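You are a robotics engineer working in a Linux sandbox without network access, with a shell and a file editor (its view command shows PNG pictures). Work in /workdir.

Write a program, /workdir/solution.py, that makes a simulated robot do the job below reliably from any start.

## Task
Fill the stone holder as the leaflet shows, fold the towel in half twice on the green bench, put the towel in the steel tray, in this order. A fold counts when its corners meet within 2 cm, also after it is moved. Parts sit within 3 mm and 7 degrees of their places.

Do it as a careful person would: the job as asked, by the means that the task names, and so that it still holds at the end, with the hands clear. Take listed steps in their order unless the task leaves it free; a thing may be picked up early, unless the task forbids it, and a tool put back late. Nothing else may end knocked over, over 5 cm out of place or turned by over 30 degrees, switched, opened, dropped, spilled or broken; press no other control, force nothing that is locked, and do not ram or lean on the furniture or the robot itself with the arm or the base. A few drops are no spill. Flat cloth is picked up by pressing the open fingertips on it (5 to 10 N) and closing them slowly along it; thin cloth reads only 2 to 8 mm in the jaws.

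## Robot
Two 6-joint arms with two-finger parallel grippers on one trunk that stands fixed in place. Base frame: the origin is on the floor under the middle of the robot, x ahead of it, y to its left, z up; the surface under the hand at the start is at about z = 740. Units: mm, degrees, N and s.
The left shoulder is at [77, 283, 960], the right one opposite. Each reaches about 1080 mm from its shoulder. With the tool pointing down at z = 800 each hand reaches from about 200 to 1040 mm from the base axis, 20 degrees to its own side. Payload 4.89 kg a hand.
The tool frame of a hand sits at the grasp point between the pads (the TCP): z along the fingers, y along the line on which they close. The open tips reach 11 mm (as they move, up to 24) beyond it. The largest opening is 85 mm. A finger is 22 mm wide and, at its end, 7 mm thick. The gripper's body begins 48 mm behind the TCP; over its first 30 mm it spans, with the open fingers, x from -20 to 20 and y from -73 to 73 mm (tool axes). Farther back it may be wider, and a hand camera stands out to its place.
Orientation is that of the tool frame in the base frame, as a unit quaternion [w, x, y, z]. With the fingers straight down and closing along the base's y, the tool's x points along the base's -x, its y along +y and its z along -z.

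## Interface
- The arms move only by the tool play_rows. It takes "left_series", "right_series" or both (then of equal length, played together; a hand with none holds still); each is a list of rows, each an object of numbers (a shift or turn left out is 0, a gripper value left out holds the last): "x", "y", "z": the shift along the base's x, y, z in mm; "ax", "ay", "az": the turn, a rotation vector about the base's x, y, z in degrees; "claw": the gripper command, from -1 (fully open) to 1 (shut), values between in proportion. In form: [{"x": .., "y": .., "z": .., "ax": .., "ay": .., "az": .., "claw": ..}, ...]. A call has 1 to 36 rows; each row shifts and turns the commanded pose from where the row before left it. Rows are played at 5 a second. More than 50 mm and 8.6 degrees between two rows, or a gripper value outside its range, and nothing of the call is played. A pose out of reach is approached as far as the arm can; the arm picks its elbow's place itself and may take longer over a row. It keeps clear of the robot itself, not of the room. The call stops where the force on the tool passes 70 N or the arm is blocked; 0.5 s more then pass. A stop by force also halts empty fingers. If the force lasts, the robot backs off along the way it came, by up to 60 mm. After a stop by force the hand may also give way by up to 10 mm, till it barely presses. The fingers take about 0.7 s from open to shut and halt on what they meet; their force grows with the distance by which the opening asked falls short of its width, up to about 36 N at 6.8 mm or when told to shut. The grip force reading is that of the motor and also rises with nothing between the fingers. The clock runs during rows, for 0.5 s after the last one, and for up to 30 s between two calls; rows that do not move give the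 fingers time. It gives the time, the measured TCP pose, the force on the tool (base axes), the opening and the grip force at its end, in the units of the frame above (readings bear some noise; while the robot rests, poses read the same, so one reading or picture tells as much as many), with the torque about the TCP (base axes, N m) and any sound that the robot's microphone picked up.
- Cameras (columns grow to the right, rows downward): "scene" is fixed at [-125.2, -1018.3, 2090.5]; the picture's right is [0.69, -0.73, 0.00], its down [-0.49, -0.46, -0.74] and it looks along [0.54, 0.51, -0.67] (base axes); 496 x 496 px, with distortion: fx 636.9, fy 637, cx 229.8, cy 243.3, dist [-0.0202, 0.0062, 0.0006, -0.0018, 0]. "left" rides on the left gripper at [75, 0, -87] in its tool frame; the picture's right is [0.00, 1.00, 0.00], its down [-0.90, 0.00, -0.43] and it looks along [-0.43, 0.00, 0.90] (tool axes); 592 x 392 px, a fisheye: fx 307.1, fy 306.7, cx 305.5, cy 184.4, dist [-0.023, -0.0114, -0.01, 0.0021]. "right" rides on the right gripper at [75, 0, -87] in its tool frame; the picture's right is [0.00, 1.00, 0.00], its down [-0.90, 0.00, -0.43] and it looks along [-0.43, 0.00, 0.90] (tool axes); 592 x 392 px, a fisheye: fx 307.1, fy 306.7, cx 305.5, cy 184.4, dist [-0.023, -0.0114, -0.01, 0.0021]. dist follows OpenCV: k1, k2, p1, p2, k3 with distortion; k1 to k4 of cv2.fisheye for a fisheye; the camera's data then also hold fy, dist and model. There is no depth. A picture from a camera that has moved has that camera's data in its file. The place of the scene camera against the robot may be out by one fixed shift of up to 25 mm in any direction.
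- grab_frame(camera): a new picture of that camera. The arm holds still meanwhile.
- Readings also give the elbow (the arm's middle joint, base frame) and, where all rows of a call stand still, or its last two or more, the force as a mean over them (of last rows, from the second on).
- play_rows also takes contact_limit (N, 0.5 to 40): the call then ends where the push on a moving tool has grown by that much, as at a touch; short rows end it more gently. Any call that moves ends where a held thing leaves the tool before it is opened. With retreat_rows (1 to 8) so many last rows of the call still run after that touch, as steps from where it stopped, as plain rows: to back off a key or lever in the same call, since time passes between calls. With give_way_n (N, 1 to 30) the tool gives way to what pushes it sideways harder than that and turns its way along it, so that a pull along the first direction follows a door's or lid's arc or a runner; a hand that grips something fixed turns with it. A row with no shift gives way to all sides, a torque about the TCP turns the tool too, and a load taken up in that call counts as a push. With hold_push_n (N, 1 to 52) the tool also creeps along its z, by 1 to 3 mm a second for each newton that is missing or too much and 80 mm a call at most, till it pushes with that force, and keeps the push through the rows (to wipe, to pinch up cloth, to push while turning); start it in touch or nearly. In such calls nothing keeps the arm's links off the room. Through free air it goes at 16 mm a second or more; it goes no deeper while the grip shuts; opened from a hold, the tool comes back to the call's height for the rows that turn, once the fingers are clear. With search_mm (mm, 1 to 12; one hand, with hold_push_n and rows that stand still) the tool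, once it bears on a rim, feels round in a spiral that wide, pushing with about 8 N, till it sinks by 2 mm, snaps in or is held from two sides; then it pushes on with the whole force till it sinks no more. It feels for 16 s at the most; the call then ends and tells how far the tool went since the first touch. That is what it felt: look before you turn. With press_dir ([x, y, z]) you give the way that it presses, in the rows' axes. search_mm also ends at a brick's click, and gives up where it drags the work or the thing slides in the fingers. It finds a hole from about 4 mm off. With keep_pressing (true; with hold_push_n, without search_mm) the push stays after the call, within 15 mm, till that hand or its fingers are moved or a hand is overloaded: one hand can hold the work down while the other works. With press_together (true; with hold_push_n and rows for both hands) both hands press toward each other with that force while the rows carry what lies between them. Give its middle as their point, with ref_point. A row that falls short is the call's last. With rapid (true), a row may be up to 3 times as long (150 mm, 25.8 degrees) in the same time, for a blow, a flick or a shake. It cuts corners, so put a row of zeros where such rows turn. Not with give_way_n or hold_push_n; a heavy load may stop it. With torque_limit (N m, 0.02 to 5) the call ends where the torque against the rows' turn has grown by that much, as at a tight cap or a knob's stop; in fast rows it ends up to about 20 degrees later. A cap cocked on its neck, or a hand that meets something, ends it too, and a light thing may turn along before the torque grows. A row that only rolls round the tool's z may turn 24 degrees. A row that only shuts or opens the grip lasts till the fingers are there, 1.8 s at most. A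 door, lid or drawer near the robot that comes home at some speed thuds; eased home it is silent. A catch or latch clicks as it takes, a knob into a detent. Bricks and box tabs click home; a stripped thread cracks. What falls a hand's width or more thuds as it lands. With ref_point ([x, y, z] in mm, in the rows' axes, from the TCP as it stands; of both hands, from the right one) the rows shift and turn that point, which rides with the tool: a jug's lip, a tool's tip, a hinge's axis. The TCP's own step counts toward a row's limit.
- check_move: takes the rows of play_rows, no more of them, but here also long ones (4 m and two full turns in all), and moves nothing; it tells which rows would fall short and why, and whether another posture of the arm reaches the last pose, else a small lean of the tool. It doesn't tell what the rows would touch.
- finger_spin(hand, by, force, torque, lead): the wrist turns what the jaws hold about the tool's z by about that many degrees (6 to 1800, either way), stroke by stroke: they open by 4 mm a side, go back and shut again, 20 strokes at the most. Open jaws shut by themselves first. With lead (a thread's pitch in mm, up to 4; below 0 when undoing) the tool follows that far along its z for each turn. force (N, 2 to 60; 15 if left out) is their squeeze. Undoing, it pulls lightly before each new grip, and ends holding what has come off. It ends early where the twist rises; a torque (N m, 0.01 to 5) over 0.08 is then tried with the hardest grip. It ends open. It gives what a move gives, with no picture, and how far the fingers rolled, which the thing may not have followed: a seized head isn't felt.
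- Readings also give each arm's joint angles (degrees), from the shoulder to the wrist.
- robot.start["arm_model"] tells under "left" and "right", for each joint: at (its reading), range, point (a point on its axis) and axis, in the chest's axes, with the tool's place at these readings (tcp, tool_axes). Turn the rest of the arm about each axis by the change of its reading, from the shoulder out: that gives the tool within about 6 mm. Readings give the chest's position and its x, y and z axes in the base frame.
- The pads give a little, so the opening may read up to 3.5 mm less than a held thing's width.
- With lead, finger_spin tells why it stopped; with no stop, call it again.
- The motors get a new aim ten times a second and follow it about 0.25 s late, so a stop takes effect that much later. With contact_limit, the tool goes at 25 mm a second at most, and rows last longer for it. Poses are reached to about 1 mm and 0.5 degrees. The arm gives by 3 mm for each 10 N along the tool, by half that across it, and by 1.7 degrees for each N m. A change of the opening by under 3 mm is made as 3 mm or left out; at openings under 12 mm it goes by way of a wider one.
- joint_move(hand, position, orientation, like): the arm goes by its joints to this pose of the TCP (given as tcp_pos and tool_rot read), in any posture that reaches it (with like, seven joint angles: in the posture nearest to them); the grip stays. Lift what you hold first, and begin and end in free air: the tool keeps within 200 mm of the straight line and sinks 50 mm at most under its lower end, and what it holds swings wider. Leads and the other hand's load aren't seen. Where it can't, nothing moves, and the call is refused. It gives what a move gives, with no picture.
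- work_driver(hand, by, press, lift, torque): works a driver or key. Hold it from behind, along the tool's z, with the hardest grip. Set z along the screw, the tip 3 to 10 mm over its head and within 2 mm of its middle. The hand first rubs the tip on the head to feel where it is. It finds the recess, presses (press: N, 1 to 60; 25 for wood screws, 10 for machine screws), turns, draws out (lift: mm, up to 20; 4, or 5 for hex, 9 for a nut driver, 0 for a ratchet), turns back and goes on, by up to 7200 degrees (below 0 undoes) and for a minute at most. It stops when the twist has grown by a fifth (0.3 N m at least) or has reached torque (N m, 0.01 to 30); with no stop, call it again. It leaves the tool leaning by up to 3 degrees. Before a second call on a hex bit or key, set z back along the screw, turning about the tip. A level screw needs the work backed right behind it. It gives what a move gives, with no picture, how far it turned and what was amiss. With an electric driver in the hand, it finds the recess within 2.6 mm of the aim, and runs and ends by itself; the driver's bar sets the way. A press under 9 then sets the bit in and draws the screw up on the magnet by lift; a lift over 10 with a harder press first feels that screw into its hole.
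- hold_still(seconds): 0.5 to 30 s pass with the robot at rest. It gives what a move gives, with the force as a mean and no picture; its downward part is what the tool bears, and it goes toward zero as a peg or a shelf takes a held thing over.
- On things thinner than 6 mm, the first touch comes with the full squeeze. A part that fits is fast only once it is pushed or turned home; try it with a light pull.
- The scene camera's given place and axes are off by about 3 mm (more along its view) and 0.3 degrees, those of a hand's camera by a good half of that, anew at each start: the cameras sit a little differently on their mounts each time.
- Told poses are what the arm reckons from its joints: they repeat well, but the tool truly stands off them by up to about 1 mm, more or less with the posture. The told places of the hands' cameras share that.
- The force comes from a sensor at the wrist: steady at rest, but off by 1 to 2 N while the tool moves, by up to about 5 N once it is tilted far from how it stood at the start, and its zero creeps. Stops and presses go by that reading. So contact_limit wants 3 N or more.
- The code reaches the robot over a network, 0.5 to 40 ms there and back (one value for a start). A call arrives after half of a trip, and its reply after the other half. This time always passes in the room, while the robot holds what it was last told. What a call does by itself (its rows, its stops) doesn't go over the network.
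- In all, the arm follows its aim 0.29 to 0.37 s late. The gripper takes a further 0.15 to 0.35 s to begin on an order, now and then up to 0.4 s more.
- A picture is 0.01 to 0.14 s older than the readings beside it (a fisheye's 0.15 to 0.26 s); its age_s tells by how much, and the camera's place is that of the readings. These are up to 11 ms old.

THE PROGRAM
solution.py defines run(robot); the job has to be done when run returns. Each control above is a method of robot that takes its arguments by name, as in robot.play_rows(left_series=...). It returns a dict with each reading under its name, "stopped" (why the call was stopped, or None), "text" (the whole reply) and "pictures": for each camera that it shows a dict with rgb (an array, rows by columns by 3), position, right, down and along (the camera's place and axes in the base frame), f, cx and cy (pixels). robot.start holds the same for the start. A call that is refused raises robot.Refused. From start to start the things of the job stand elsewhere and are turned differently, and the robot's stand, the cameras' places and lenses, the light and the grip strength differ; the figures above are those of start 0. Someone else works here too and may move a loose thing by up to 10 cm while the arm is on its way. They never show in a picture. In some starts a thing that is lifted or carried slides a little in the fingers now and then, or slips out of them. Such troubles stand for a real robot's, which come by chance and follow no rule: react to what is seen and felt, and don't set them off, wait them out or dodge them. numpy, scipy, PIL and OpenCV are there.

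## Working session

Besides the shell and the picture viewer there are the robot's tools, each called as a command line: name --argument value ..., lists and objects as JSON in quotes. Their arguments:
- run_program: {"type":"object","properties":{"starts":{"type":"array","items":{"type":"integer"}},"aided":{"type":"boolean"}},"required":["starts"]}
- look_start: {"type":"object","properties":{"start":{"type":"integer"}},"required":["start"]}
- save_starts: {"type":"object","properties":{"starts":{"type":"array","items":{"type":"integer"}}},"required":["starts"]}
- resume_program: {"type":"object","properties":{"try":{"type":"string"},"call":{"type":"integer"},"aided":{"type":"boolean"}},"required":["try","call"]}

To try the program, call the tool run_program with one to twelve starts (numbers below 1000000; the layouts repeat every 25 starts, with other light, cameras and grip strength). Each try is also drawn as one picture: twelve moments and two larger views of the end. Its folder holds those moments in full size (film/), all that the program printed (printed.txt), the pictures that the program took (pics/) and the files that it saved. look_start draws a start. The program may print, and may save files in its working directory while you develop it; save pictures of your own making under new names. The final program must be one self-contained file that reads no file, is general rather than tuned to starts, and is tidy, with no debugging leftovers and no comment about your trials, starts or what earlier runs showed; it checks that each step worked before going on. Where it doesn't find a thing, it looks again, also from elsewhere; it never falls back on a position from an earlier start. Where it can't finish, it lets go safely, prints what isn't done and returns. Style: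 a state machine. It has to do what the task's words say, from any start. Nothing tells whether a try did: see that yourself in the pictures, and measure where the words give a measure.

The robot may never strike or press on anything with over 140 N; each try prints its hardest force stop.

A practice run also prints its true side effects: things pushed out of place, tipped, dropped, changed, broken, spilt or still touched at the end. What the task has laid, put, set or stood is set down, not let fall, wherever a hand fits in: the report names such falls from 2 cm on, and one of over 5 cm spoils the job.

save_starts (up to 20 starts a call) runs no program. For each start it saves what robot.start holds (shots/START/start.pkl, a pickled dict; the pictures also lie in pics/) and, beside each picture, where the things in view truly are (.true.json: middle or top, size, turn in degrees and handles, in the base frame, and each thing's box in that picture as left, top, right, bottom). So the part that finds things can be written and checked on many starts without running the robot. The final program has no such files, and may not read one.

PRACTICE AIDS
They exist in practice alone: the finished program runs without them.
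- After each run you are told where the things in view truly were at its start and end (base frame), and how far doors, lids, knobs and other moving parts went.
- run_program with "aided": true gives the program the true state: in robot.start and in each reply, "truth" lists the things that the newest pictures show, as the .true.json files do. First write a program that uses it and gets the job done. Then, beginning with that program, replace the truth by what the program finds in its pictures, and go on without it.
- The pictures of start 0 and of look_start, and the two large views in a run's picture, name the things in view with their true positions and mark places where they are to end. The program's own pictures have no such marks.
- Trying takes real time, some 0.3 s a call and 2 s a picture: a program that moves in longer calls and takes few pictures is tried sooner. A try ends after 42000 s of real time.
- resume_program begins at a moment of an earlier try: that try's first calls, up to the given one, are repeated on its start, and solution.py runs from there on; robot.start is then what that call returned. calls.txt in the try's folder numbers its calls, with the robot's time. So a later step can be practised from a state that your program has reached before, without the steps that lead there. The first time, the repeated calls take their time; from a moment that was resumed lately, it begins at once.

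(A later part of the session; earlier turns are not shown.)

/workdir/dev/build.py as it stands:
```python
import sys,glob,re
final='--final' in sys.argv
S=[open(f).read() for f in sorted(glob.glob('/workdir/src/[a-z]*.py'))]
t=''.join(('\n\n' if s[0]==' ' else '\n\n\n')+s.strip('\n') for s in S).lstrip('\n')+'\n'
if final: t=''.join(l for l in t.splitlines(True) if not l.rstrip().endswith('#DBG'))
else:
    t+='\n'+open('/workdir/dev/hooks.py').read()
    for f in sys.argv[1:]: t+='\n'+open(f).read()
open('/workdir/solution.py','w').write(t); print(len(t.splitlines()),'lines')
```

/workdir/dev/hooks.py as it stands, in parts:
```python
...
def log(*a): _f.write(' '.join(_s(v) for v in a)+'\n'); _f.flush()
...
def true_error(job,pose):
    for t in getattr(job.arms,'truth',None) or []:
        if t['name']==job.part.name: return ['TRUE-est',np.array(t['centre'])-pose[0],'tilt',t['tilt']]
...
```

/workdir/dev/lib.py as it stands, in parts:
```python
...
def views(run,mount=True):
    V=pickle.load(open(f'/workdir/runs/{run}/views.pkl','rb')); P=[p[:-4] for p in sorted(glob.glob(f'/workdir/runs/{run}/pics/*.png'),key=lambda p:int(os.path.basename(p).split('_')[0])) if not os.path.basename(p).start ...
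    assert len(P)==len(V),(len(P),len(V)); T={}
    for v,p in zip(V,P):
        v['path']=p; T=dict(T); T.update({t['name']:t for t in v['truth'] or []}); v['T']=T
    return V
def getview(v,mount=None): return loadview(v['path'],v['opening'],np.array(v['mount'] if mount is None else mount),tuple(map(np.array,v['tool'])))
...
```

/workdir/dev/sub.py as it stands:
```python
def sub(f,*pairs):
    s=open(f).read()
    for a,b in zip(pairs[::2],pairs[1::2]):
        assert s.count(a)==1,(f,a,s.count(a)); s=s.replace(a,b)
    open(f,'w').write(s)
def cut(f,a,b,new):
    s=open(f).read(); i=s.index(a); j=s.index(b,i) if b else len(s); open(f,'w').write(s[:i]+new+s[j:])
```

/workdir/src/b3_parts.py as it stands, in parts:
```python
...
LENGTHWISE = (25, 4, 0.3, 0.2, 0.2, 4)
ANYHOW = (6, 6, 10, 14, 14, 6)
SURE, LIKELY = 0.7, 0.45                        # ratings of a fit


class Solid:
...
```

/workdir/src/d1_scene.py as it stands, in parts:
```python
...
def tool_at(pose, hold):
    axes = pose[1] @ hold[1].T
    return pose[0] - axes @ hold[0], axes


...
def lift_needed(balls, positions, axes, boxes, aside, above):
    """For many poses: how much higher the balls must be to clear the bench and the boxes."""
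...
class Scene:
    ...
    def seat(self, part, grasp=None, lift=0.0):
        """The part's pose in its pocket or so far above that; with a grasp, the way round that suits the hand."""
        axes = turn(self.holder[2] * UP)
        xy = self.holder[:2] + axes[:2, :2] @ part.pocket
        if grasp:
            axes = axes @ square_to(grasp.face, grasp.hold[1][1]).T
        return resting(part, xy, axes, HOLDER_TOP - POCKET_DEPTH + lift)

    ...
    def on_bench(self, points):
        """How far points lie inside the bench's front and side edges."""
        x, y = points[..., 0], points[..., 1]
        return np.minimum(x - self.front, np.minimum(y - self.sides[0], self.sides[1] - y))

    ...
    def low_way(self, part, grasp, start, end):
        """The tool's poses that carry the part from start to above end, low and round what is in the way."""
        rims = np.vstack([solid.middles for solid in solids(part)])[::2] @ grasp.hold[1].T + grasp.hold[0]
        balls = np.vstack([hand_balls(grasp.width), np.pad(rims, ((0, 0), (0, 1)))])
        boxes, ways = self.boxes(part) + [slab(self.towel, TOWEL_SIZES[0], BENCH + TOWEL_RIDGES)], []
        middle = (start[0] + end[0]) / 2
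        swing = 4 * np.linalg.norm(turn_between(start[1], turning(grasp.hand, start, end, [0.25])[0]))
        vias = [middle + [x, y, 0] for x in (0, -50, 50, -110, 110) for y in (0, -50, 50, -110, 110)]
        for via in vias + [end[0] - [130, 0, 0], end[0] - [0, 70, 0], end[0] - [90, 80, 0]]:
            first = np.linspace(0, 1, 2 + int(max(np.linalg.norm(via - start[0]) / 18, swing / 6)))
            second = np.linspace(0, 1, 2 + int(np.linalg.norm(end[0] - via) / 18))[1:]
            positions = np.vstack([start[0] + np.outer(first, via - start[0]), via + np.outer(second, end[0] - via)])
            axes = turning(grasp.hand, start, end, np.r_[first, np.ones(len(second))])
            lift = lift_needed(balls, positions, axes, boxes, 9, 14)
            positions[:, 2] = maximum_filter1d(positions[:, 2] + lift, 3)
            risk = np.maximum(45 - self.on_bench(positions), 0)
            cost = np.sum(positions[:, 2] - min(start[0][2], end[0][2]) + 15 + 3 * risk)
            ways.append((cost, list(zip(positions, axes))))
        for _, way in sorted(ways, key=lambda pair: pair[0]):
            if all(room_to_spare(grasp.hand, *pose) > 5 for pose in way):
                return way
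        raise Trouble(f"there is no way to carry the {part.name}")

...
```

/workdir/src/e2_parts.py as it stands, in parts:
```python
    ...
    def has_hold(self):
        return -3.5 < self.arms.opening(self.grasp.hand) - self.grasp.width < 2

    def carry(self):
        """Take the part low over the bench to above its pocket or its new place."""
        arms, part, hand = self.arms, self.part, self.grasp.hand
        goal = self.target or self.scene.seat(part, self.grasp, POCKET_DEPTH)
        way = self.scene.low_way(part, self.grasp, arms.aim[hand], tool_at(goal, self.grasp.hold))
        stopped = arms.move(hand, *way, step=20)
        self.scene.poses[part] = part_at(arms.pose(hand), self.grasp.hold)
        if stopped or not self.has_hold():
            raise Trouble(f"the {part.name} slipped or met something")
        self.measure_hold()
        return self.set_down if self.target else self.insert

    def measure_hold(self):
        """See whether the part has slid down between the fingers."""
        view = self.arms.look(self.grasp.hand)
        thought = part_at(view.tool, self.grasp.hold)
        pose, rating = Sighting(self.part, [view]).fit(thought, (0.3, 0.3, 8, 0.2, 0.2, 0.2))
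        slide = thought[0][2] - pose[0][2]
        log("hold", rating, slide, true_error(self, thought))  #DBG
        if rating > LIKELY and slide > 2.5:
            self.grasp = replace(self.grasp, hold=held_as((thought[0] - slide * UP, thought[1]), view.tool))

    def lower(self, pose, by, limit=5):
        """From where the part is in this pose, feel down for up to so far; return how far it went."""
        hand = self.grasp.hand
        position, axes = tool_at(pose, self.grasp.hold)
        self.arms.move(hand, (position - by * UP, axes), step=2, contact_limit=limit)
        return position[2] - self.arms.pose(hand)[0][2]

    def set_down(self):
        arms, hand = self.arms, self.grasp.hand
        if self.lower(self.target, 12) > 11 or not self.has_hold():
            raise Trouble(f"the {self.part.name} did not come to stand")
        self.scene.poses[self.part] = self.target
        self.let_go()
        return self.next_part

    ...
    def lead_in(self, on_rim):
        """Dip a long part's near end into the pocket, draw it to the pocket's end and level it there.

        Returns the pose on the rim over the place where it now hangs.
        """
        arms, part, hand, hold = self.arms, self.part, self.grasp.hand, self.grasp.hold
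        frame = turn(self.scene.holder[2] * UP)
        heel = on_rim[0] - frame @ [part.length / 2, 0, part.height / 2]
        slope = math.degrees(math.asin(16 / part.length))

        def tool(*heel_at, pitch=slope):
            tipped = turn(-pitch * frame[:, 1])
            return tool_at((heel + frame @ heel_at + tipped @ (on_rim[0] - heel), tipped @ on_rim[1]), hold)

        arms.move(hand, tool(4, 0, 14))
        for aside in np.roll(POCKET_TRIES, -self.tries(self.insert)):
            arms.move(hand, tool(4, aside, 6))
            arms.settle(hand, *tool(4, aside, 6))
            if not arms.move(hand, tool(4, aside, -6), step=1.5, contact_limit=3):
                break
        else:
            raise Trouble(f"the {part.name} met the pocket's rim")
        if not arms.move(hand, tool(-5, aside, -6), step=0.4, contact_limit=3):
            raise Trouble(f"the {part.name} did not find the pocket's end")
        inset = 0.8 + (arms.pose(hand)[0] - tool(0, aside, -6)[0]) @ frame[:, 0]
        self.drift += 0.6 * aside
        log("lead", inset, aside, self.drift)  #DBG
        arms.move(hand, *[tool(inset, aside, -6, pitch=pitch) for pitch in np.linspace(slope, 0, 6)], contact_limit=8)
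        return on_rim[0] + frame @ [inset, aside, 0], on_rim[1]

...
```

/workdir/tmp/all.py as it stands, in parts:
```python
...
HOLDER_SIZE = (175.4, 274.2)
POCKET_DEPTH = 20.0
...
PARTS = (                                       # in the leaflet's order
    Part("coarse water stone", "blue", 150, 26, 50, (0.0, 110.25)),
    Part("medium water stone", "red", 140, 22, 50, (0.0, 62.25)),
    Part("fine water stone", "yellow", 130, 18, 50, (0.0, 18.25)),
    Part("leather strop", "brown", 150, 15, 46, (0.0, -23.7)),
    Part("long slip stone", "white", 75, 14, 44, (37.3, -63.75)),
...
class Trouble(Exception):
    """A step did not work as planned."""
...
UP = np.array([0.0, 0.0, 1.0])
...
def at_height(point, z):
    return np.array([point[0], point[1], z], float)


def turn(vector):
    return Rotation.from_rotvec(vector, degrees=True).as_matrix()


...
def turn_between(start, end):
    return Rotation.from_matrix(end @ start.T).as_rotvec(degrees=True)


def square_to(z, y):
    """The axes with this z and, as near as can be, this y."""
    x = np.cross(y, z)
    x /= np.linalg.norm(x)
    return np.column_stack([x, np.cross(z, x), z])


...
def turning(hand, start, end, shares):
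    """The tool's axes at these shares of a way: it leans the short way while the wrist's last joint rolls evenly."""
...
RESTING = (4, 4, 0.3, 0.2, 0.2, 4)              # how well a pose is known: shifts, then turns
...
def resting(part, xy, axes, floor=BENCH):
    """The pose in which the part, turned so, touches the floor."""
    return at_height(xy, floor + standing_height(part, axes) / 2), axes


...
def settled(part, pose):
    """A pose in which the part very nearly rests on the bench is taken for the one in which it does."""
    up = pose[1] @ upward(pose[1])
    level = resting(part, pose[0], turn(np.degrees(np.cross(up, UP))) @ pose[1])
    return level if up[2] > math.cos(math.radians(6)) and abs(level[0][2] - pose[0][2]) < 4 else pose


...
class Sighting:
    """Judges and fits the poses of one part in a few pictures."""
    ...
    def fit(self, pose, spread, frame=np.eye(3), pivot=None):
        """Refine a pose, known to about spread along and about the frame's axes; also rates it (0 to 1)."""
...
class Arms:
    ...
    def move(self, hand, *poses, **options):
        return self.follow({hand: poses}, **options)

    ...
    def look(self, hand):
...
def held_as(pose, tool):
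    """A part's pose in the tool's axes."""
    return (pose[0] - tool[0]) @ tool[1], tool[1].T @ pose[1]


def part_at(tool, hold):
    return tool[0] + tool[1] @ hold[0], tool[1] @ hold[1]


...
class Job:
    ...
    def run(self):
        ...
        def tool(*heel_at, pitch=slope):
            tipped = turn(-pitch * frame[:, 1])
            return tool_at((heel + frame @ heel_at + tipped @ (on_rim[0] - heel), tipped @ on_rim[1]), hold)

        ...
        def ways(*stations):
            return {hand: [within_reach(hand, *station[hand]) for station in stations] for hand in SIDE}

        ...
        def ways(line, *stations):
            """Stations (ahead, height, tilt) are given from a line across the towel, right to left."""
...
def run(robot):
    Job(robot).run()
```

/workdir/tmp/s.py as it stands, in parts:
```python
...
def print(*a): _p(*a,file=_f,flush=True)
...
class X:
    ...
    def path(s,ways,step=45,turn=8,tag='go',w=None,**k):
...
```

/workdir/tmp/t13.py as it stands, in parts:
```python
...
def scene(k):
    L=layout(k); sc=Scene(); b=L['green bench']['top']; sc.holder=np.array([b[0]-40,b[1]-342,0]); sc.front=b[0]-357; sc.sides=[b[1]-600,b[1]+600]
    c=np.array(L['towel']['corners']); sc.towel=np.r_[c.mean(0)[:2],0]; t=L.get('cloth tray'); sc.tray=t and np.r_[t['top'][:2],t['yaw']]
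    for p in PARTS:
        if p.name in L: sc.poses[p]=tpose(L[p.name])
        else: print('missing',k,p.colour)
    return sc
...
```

View /workdir/tmp/s.png

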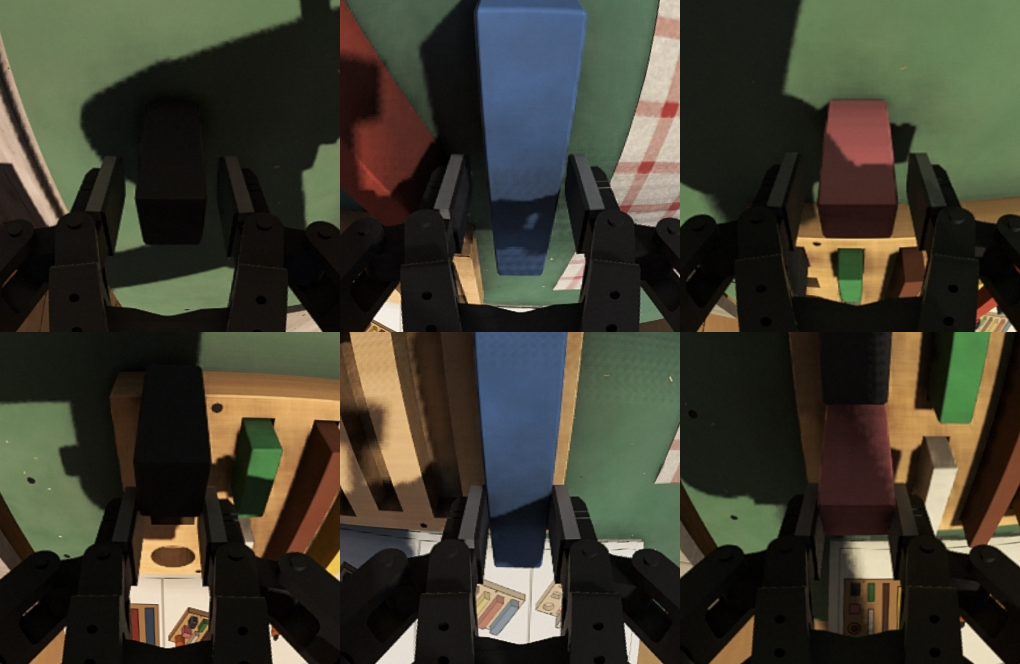

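```bash
cd /workdir; export OMP_NUM_THREADS=1; cat > tmp/t35.py <<'E'
exec(open('/workdir/dev/lib.py').read())
P={p.colour:p for p in PARTS}
def work(run):
    V=views(run); out=[]; hold=None
    for k,v in enumerate(V):
        st,c=(v['tag'].split()+[''])[:2]
        if st=='grip':
            p=P[c]; t=getview(v).tool; hold=None
            if t[1][2,2]>-0.85 or v['opening']>p.width+17: continue
            S=Sighting(p,[getview(V[k-1]),getview(v)])
            pose,r=S.fit(resting(p,t[0]+3*at_height(t[1][:,2],0)/.26,square_to(UP,t[1][:,1])),RESTING)
            if r>0.55: hold=held_as(settled(p,pose),t); hold=(hold[0]*[1,0,1],turn(np.degrees(np.cross(hold[1][:,1],[0,1,0])))@hold[1])
        if st in('carry','put_aside') and hold is not None:
            w=getview(v); th=part_at(w.tool,hold); S=Sighting(P[c],[w]); fr=square_to(UP,w.tool[1][:,1])
            a,ra=S.fit(th,(0.3,0.3,8,0.2,0.2,0.2)); res=[ra,th[0][2]-a[0][2]]
            b,rb=S.fit((th[0]-8*UP,th[1]),(7,0.3,8,0.2,3,0.2),fr,w.tool[0])
            out.append((run[4:],k,c,np.r_[res,rb,((b[0]-th[0])@fr)[[0,2]],(turn_between(th[1],b[1])@fr)[1]]))
    return out
if __name__=='__main__':
    from multiprocessing import Pool
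    R=sum(Pool(2).map(work,[os.path.basename(r) for r in sorted(glob.glob('/workdir/runs/04[67]_*'))]),[])
    pickle.dump(R,open('/workdir/tmp/t35.pkl','wb'))
    print(len(R))
    for x in R:
        if x[3][0]<0.55 or x[3][1]>3.5: print(*x)
    A=np.array([x[3] for x in R if x[3][0]>=0.55 and x[3][1]<=3.5]); print(np.percentile(A,[1,5,50,95,99],axis=0)); print(np.percentile(A[:,2]-A[:,0],[50,95,99,100]))
E
time timeout 570 python3 tmp/t35.py
```

```text
265
start400 44 black [ 0.5   0.91  0.6  -8.73  3.88  3.03]
start414 54 pink [ 0.52 -0.39  0.81  2.22 -0.67  0.34]
start418 49 black [ 0.78  6.61  0.73 -6.92 -1.4   5.01]
start418 53 pink [  0.58  15.5    0.69  -2.   -13.14  -1.51]
start406 47 black [  0.17  27.92   0.9  -27.19 -11.56   9.02]
start406 48 black [  0.29  13.25   0.56 -25.16   2.37   9.96]
start406 49 black [  0.29  13.2    0.57 -27.99   4.27  10.86]
start406 60 pink [  0.74  14.11   0.81   1.72 -14.99   0.59]
start416 20 blue [  0.39  16.2    0.97 -19.35 -16.22   0.55]
start416 21 blue [  0.33   1.8    0.83 -19.62 -15.36  13.15]
start416 22 blue [  0.5   18.14   0.97 -17.14 -18.58   0.08]
start416 53 brown [ 0.51  1.25  0.73  5.74  3.3  -7.44]
start419 44 black [ 0.64  5.07  0.58 -2.72 -5.36 -4.18]
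start428 60 pink [ 0.64  4.15  0.78  0.76 -4.54 -1.15]
start429 40 green [ 0.53 -0.13  0.74  2.17 -1.91 -4.06]
start433 77 pink [  0.3    0.99   0.76  -8.85 -11.99  -1.21]
start433 78 pink [  0.43  -1.74   0.75 -12.69  -9.21  12.02]
start433 79 pink [  0.25  16.38   0.86 -10.32 -10.95   9.07]
[[ 0.57 -3.64  0.52 -3.64 -9.83 -5.88]
 [ 0.63 -2.47  0.64 -2.12 -7.26 -2.95]
 [ 0.81  0.32  0.83  0.35 -0.67 -0.09]
 [ 0.95  1.77  0.98  2.38  2.53  2.24]
 [ 0.99  2.36  1.    6.49  7.29  3.97]]
[0.   0.2  0.29 0.33]
real	5m36.763s
user	9m22.432s
sys	0m4.215s
```

```bash
cd /workdir; export OMP_NUM_THREADS=1; grep -c "contact_limit=15" src/e2_parts.py; python3 - <<'E'
exec(open('dev/sub.py').read())
f='src/e2_parts.py'
cut(f,'    def carry(self):','    def lower(self','''    def carry(self):
        """Take the part low and gently over the bench to above its pocket or its new place."""
        arms, part, hand = self.arms, self.part, self.grasp.hand
        goal = self.target or self.scene.seat(part, self.grasp, POCKET_DEPTH)
        way = self.scene.low_way(part, self.grasp, arms.aim[hand], tool_at(goal, self.grasp.hold))
        stopped = arms.move(hand, *way, step=20, contact_limit=15)
        self.scene.poses[part] = part_at(arms.pose(hand), self.grasp.hold)
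        if stopped or not self.has_hold():
            raise Trouble(f"the {part.name} slipped or met something")
        slid = self.measure_hold()
        if self.target:
            return self.set_down
        return self.put_aside if slid > 8 else self.insert

    def measure_hold(self):
        """See whether the part has slid between the fingers, allow for that and return how far."""
        view = self.arms.look(self.grasp.hand)
        sighting, (middle, axes) = Sighting(self.part, [view]), part_at(view.tool, self.grasp.hold)
        pose, rating = sighting.fit((middle, axes), SLID_DOWN)
        drop = middle[2] - pose[0][2]
        slide = -drop * UP * (rating > LIKELY and drop > 2.5)
        log("hold", rating, drop, true_error(self, (middle, axes)))  #DBG
        if rating < LIKELY or drop > 8:
            pads = square_to(UP, view.tool[1][:, 1])
            pose, rating = sighting.fit((middle - 8 * UP, axes), SLID_ANYHOW, pads, view.tool[0])
            if rating > LIKELY and np.linalg.norm(pose[0] - middle) > 10:
                slide = pose[0] - middle
            log("slid", rating, pose[0] - middle)  #DBG
        self.grasp = replace(self.grasp, hold=held_as((middle + slide, axes), view.tool))
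        return np.linalg.norm(slide)

''')
sub(f,'''        if self.lower(self.target, 12) > 11 or''','''        if self.lower(self.target, 20) > 19 or''',
'''        if not arms.move(hand, tool(-5, aside, -6), step=0.4, contact_limit=3):
            raise Trouble(f"the {part.name} did not find the pocket's end")
        inset = 0.8 + (arms.pose(hand)[0] - tool(0, aside, -6)[0]) @ frame[:, 0]
''','''        for _ in range(2):                      # a touch that comes early may have been the pocket's side
            if not arms.move(hand, tool(-5, aside, -6), step=0.4, contact_limit=3):
                raise Trouble(f"the {part.name} did not find the pocket's end")
            inset = 0.8 + (arms.pose(hand)[0] - tool(0, aside, -6)[0]) @ frame[:, 0]
            if inset < 1.4:
                break
''')
sub('src/b3_parts.py','''ANYHOW = (6, 6, 10, 14, 14, 6)
''','''ANYHOW = (6, 6, 10, 14, 14, 6)
SLID_DOWN = (0.3, 0.3, 8, 0.2, 0.2, 0.2)
SLID_ANYHOW = (7, 0.3, 8, 0.2, 3, 0.2)
''')
f='src/d1_scene.py'
cut(f,'        middle = (start[0] + end[0]) / 2','            lift = lift_needed(balls','''        middle, right_of_holder = (start[0] + end[0]) / 2, self.holder[1] - HOLDER_SIZE[1] / 2 - 38
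        swing = 4 * np.linalg.norm(turn_between(start[1], turning(grasp.hand, start, end, [0.25])[0]))
        routes = [[middle + [x, y, 0]] for x in (0, -50, 50, -110, 110) for y in (0, -50, 50, -110, 110)]
        routes += [[end[0] - short] for short in ([130, 0, 0], [0, 70, 0], [90, 80, 0])]
        routes += [[np.array([x, right_of_holder, end[0][2]]) for x in (self.holder[0] - 128, end[0][0] - 15)]]
        for route in routes:
            shares = np.linspace(0, 1, 2 + int(max(np.linalg.norm(route[0] - start[0]) / 18, swing / 6)))
            positions = np.vstack([start[0] + np.outer(shares, route[0] - start[0])]
                                  + [np.linspace(a, b, 2 + int(np.linalg.norm(b - a) / 18))[1:]
                                     for a, b in zip(route, route[1:] + [end[0]])])
            axes = np.vstack([turning(grasp.hand, start, end, shares), [end[1]] * (len(positions) - len(shares))])
''')
sub(f,'''            risk = np.maximum(45 - self.on_bench(positions), 0)
            cost = np.sum(positions[:, 2] - min(start[0][2], end[0][2]) + 15 + 3 * risk)
''','''            height = positions[:, 2] - min(start[0][2], end[0][2])
            cost = np.sum(15 + height + 2 * np.maximum(height - 45, 0) + 3 * np.maximum(45 - self.on_bench(positions), 0))
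''')
E
sed -n '/def low_way/,/def from_tray/p' src/d1_scene.py; (python3 tmp/t13.py 0 & python3 tmp/t13.py 1; wait) | grep -v missing | sort -n | cut -c1-130
```

```text
0
    def low_way(self, part, grasp, start, end):
        """The tool's poses that carry the part from start to above end, low and round what is in the way."""
        rims = np.vstack([solid.middles for solid in solids(part)])[::2] @ grasp.hold[1].T + grasp.hold[0]
        balls = np.vstack([hand_balls(grasp.width), np.pad(rims, ((0, 0), (0, 1)))])
        boxes, ways = self.boxes(part) + [slab(self.towel, TOWEL_SIZES[0], BENCH + TOWEL_RIDGES)], []
        middle, right_of_holder = (start[0] + end[0]) / 2, self.holder[1] - HOLDER_SIZE[1] / 2 - 38
        swing = 4 * np.linalg.norm(turn_between(start[1], turning(grasp.hand, start, end, [0.25])[0]))
        routes = [[middle + [x, y, 0]] for x in (0, -50, 50, -110, 110) for y in (0, -50, 50, -110, 110)]
        routes += [[end[0] - short] for short in ([130, 0, 0], [0, 70, 0], [90, 80, 0])]
        routes += [[np.array([x, right_of_holder, end[0][2]]) for x in (self.holder[0] - 128, end[0][0] - 15)]]
        for route in routes:
            shares = np.linspace(0, 1, 2 + int(max(np.linalg.norm(route[0] - start[0]) / 18, swing / 6)))
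            positions = np.vstack([start[0] + np.outer(shares, route[0] - start[0])]
                                  + [np.linspace(a, b, 2 + int(np.linalg.norm(b - a) / 18))[1:]
                                     for a, b in zip(route, route[1:] + [end[0]])])
            axes = np.vstack([turning(grasp.hand, start, end, shares), [end[1]] * (len(positions) - len(shares))])
            lift = lift_needed(balls, positions, axes, boxes, 9, 14)
            positions[:, 2] = maximum_filter1d(positions[:, 2] + lift, 3)
            height = positions[:, 2] - min(start[0][2], end[0][2])
            cost = np.sum(15 + height + 2 * np.maximum(height - 45, 0) + 3 * np.maximum(45 - self.on_bench(positions), 0))
            ways.append((cost, list(zip(positions, axes))))
        for _, way in sorted(ways, key=lambda pair: pair[0]):
            if all(room_to_spare(grasp.hand, *pose) > 5 for pose in way):
                return way
        raise Trouble(f"there is no way to carry the {part.name}")

    def from_tray(self, points):
0 r13^42 |r13^42 |r15^42 |r15^42 |r19^42 |r15^42 |l31^29 r18^42 |l37^29 r29^42 |r26^30 r32^42  2
1 r13^42 |r15^42 |r17^43 |r18^59 |r18^43 |r14^42 |l45^36 r17^42 |r52^42 |l35^29 r33^42  2
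2 r14^42 |r15^42 |r21^42 |r13^42 |r16^42 |r14^42 |l33^51 r18^42 |l43^29 r28^42 |r61^42  1
3 r12^42 |r12^42 |r13^42 |r21^43 |r26^42 |r18^42 |r46^42 |r29^29 r28^42 |l40^29 r32^42  2
4 r13^42 |r13^42 |r18^42 |r13^42 |r21^42 |r9^42 |l38^29 r19^42 |l43^29 r28^42 |r33^29 r32^42  2
5 r13^42 |r18^42 |r18^60 |r17^43 |r29^42 |r13^42 |l33^29 r19^42 |r24^29 r29^42 |l36^29 r32^42  2
6 r15^42 |r15^42 |r12^42 |r13^42 |r15^42 |r15^42 |l39^29 r19^42 |l26^29 r29^42 |l29^29 r32^42  2
7 r10^43 |r15^42 |r18^60 |r12^42 |r16^42 |r11^42 |l33^29 r20^42 |l36^36 r30^42 |r56^42  1
8 r13^42 |r13^42 |r12^42 |r13^42 |r17^42 |r11^42 |l40^74 r19^42 |r31^29 r28^42 |l43^29 r32^42  2
9 r12^42 |r16^64 |r13^43 r13^42 |r14^42 |r19^42 |r14^42 |l31^29 r20^42 |l35^29 r29^42 |r56^42  2
10 r14^42 |r19^42 |r23^42 |r14^42 |r28^42 |r20^42 |l39^69 r19^42 |l45^29 r28^42 |l31^29 r32^42  2
11 r15^42 |r13^42 |r19^42 |r13^42 |r12^42 |r17^42 |l38^29 r20^42 |r58^42 |l42^29 r33^42  2
12 r13^42 |r13^42 |r15^48 |r13^42 |r15^42 |r18^42 |r25^29 r21^42 |l29^29 r28^42 |l35^29 r33^42  2
13 r13^42 |r13^42 |r18^59 |r13^42 |r23^42 |r23^42 |r49^42 |r52^42 |l41^29 r34^42  2
14 r12^42 |r15^42 |r13^42 |r28^42 |r15^42 |r9^42 |l39^29 r19^42 |l36^48 r29^42 |l27^29 r33^42  2
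15 r13^42 |r13^42 |r20^43 |r20^43 |r21^42 |r14^42 r22^42 |r29^29 r20^42 |r54^42 |l37^29 r33^42  2
16 r15^42 |r14^42 |r15^42 |r15^42 |r18^42 |r21^42 |r48^42 |l31^29 r30^42 |l36^29 r34^42  2
17 r11^42 |r16^42 |r26^43 |r18^42 |r17^42 |r19^42 |l36^29 r19^42 |l45^36 r28^42 |r57^42  2
18 r13^42 |r12^42 |r13^42 |r15^42 |r14^42 |r20^42 |r46^42 |r31^29 r30^42 |l39^29 r34^42  2
19 r13^42 |r16^42 |r16^58 |r17^42 |r16^43 |r12^42 |l37^29 r17^42 |r52^42 |l39^29 r33^42  2
20 r13^42 |r19^42 |r13^42 r11^42 |r15^43 |r25^42 |r15^42 |r27^29 r20^42 |r52^42 |l39^29 r34^42  2
21 r14^42 |r15^42 |r14^42 |r13^42 |r16^42 |r10^42 |r45^42 |r23^29 r29^42 |r29^29 r34^42  2
22 r11^42 |r13^42 |r13^42 |r18^42 |r15^42 |r13^42 |r47^42 |r32^29 r29^42 |l43^29 r33^42  2
23 r11^42 |r13^42 |r14^42 |r14^42 |r19^42 |r12^42 |l23^29 r19^42 |l29^29 r30^42 |l35^29 r34^42  2
24 r13^42 |r13^42 |r24^42 |r13^43 |r18^42 |r19^42 |r48^42 |r51^42 |l33^29 r33^42  2
```

```bash
cd /workdir; export OMP_NUM_THREADS=1; python3 - <<'E'
exec(open('dev/sub.py').read())
sub('src/d1_scene.py','''            cost = np.sum(15 + height + 2 * np.maximum(height - 45, 0) + 3 * np.maximum(45 - self.on_bench(positions), 0))
            ways.append((cost, list(zip(positions, axes))))
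''','''            risk = 2 * np.maximum(height - 45, 0) + 3 * np.maximum(45 - self.on_bench(positions), 0)
            ways.append((np.sum(15 + height + risk), list(zip(positions, axes))))
''')
E
timeout 300 python3 tmp/t32.py 0 300 2>&1 | grep -v missing | tail -3; grep -E "FLY|CARRY|PARK|STUCK|TROUBLE" tmp/t32.txt; python3 dev/build.py && timeout 250 python3 dev/mock.py 6 2>&1 | tail -1
```

```text
1973 lines
mock ok t=133
```

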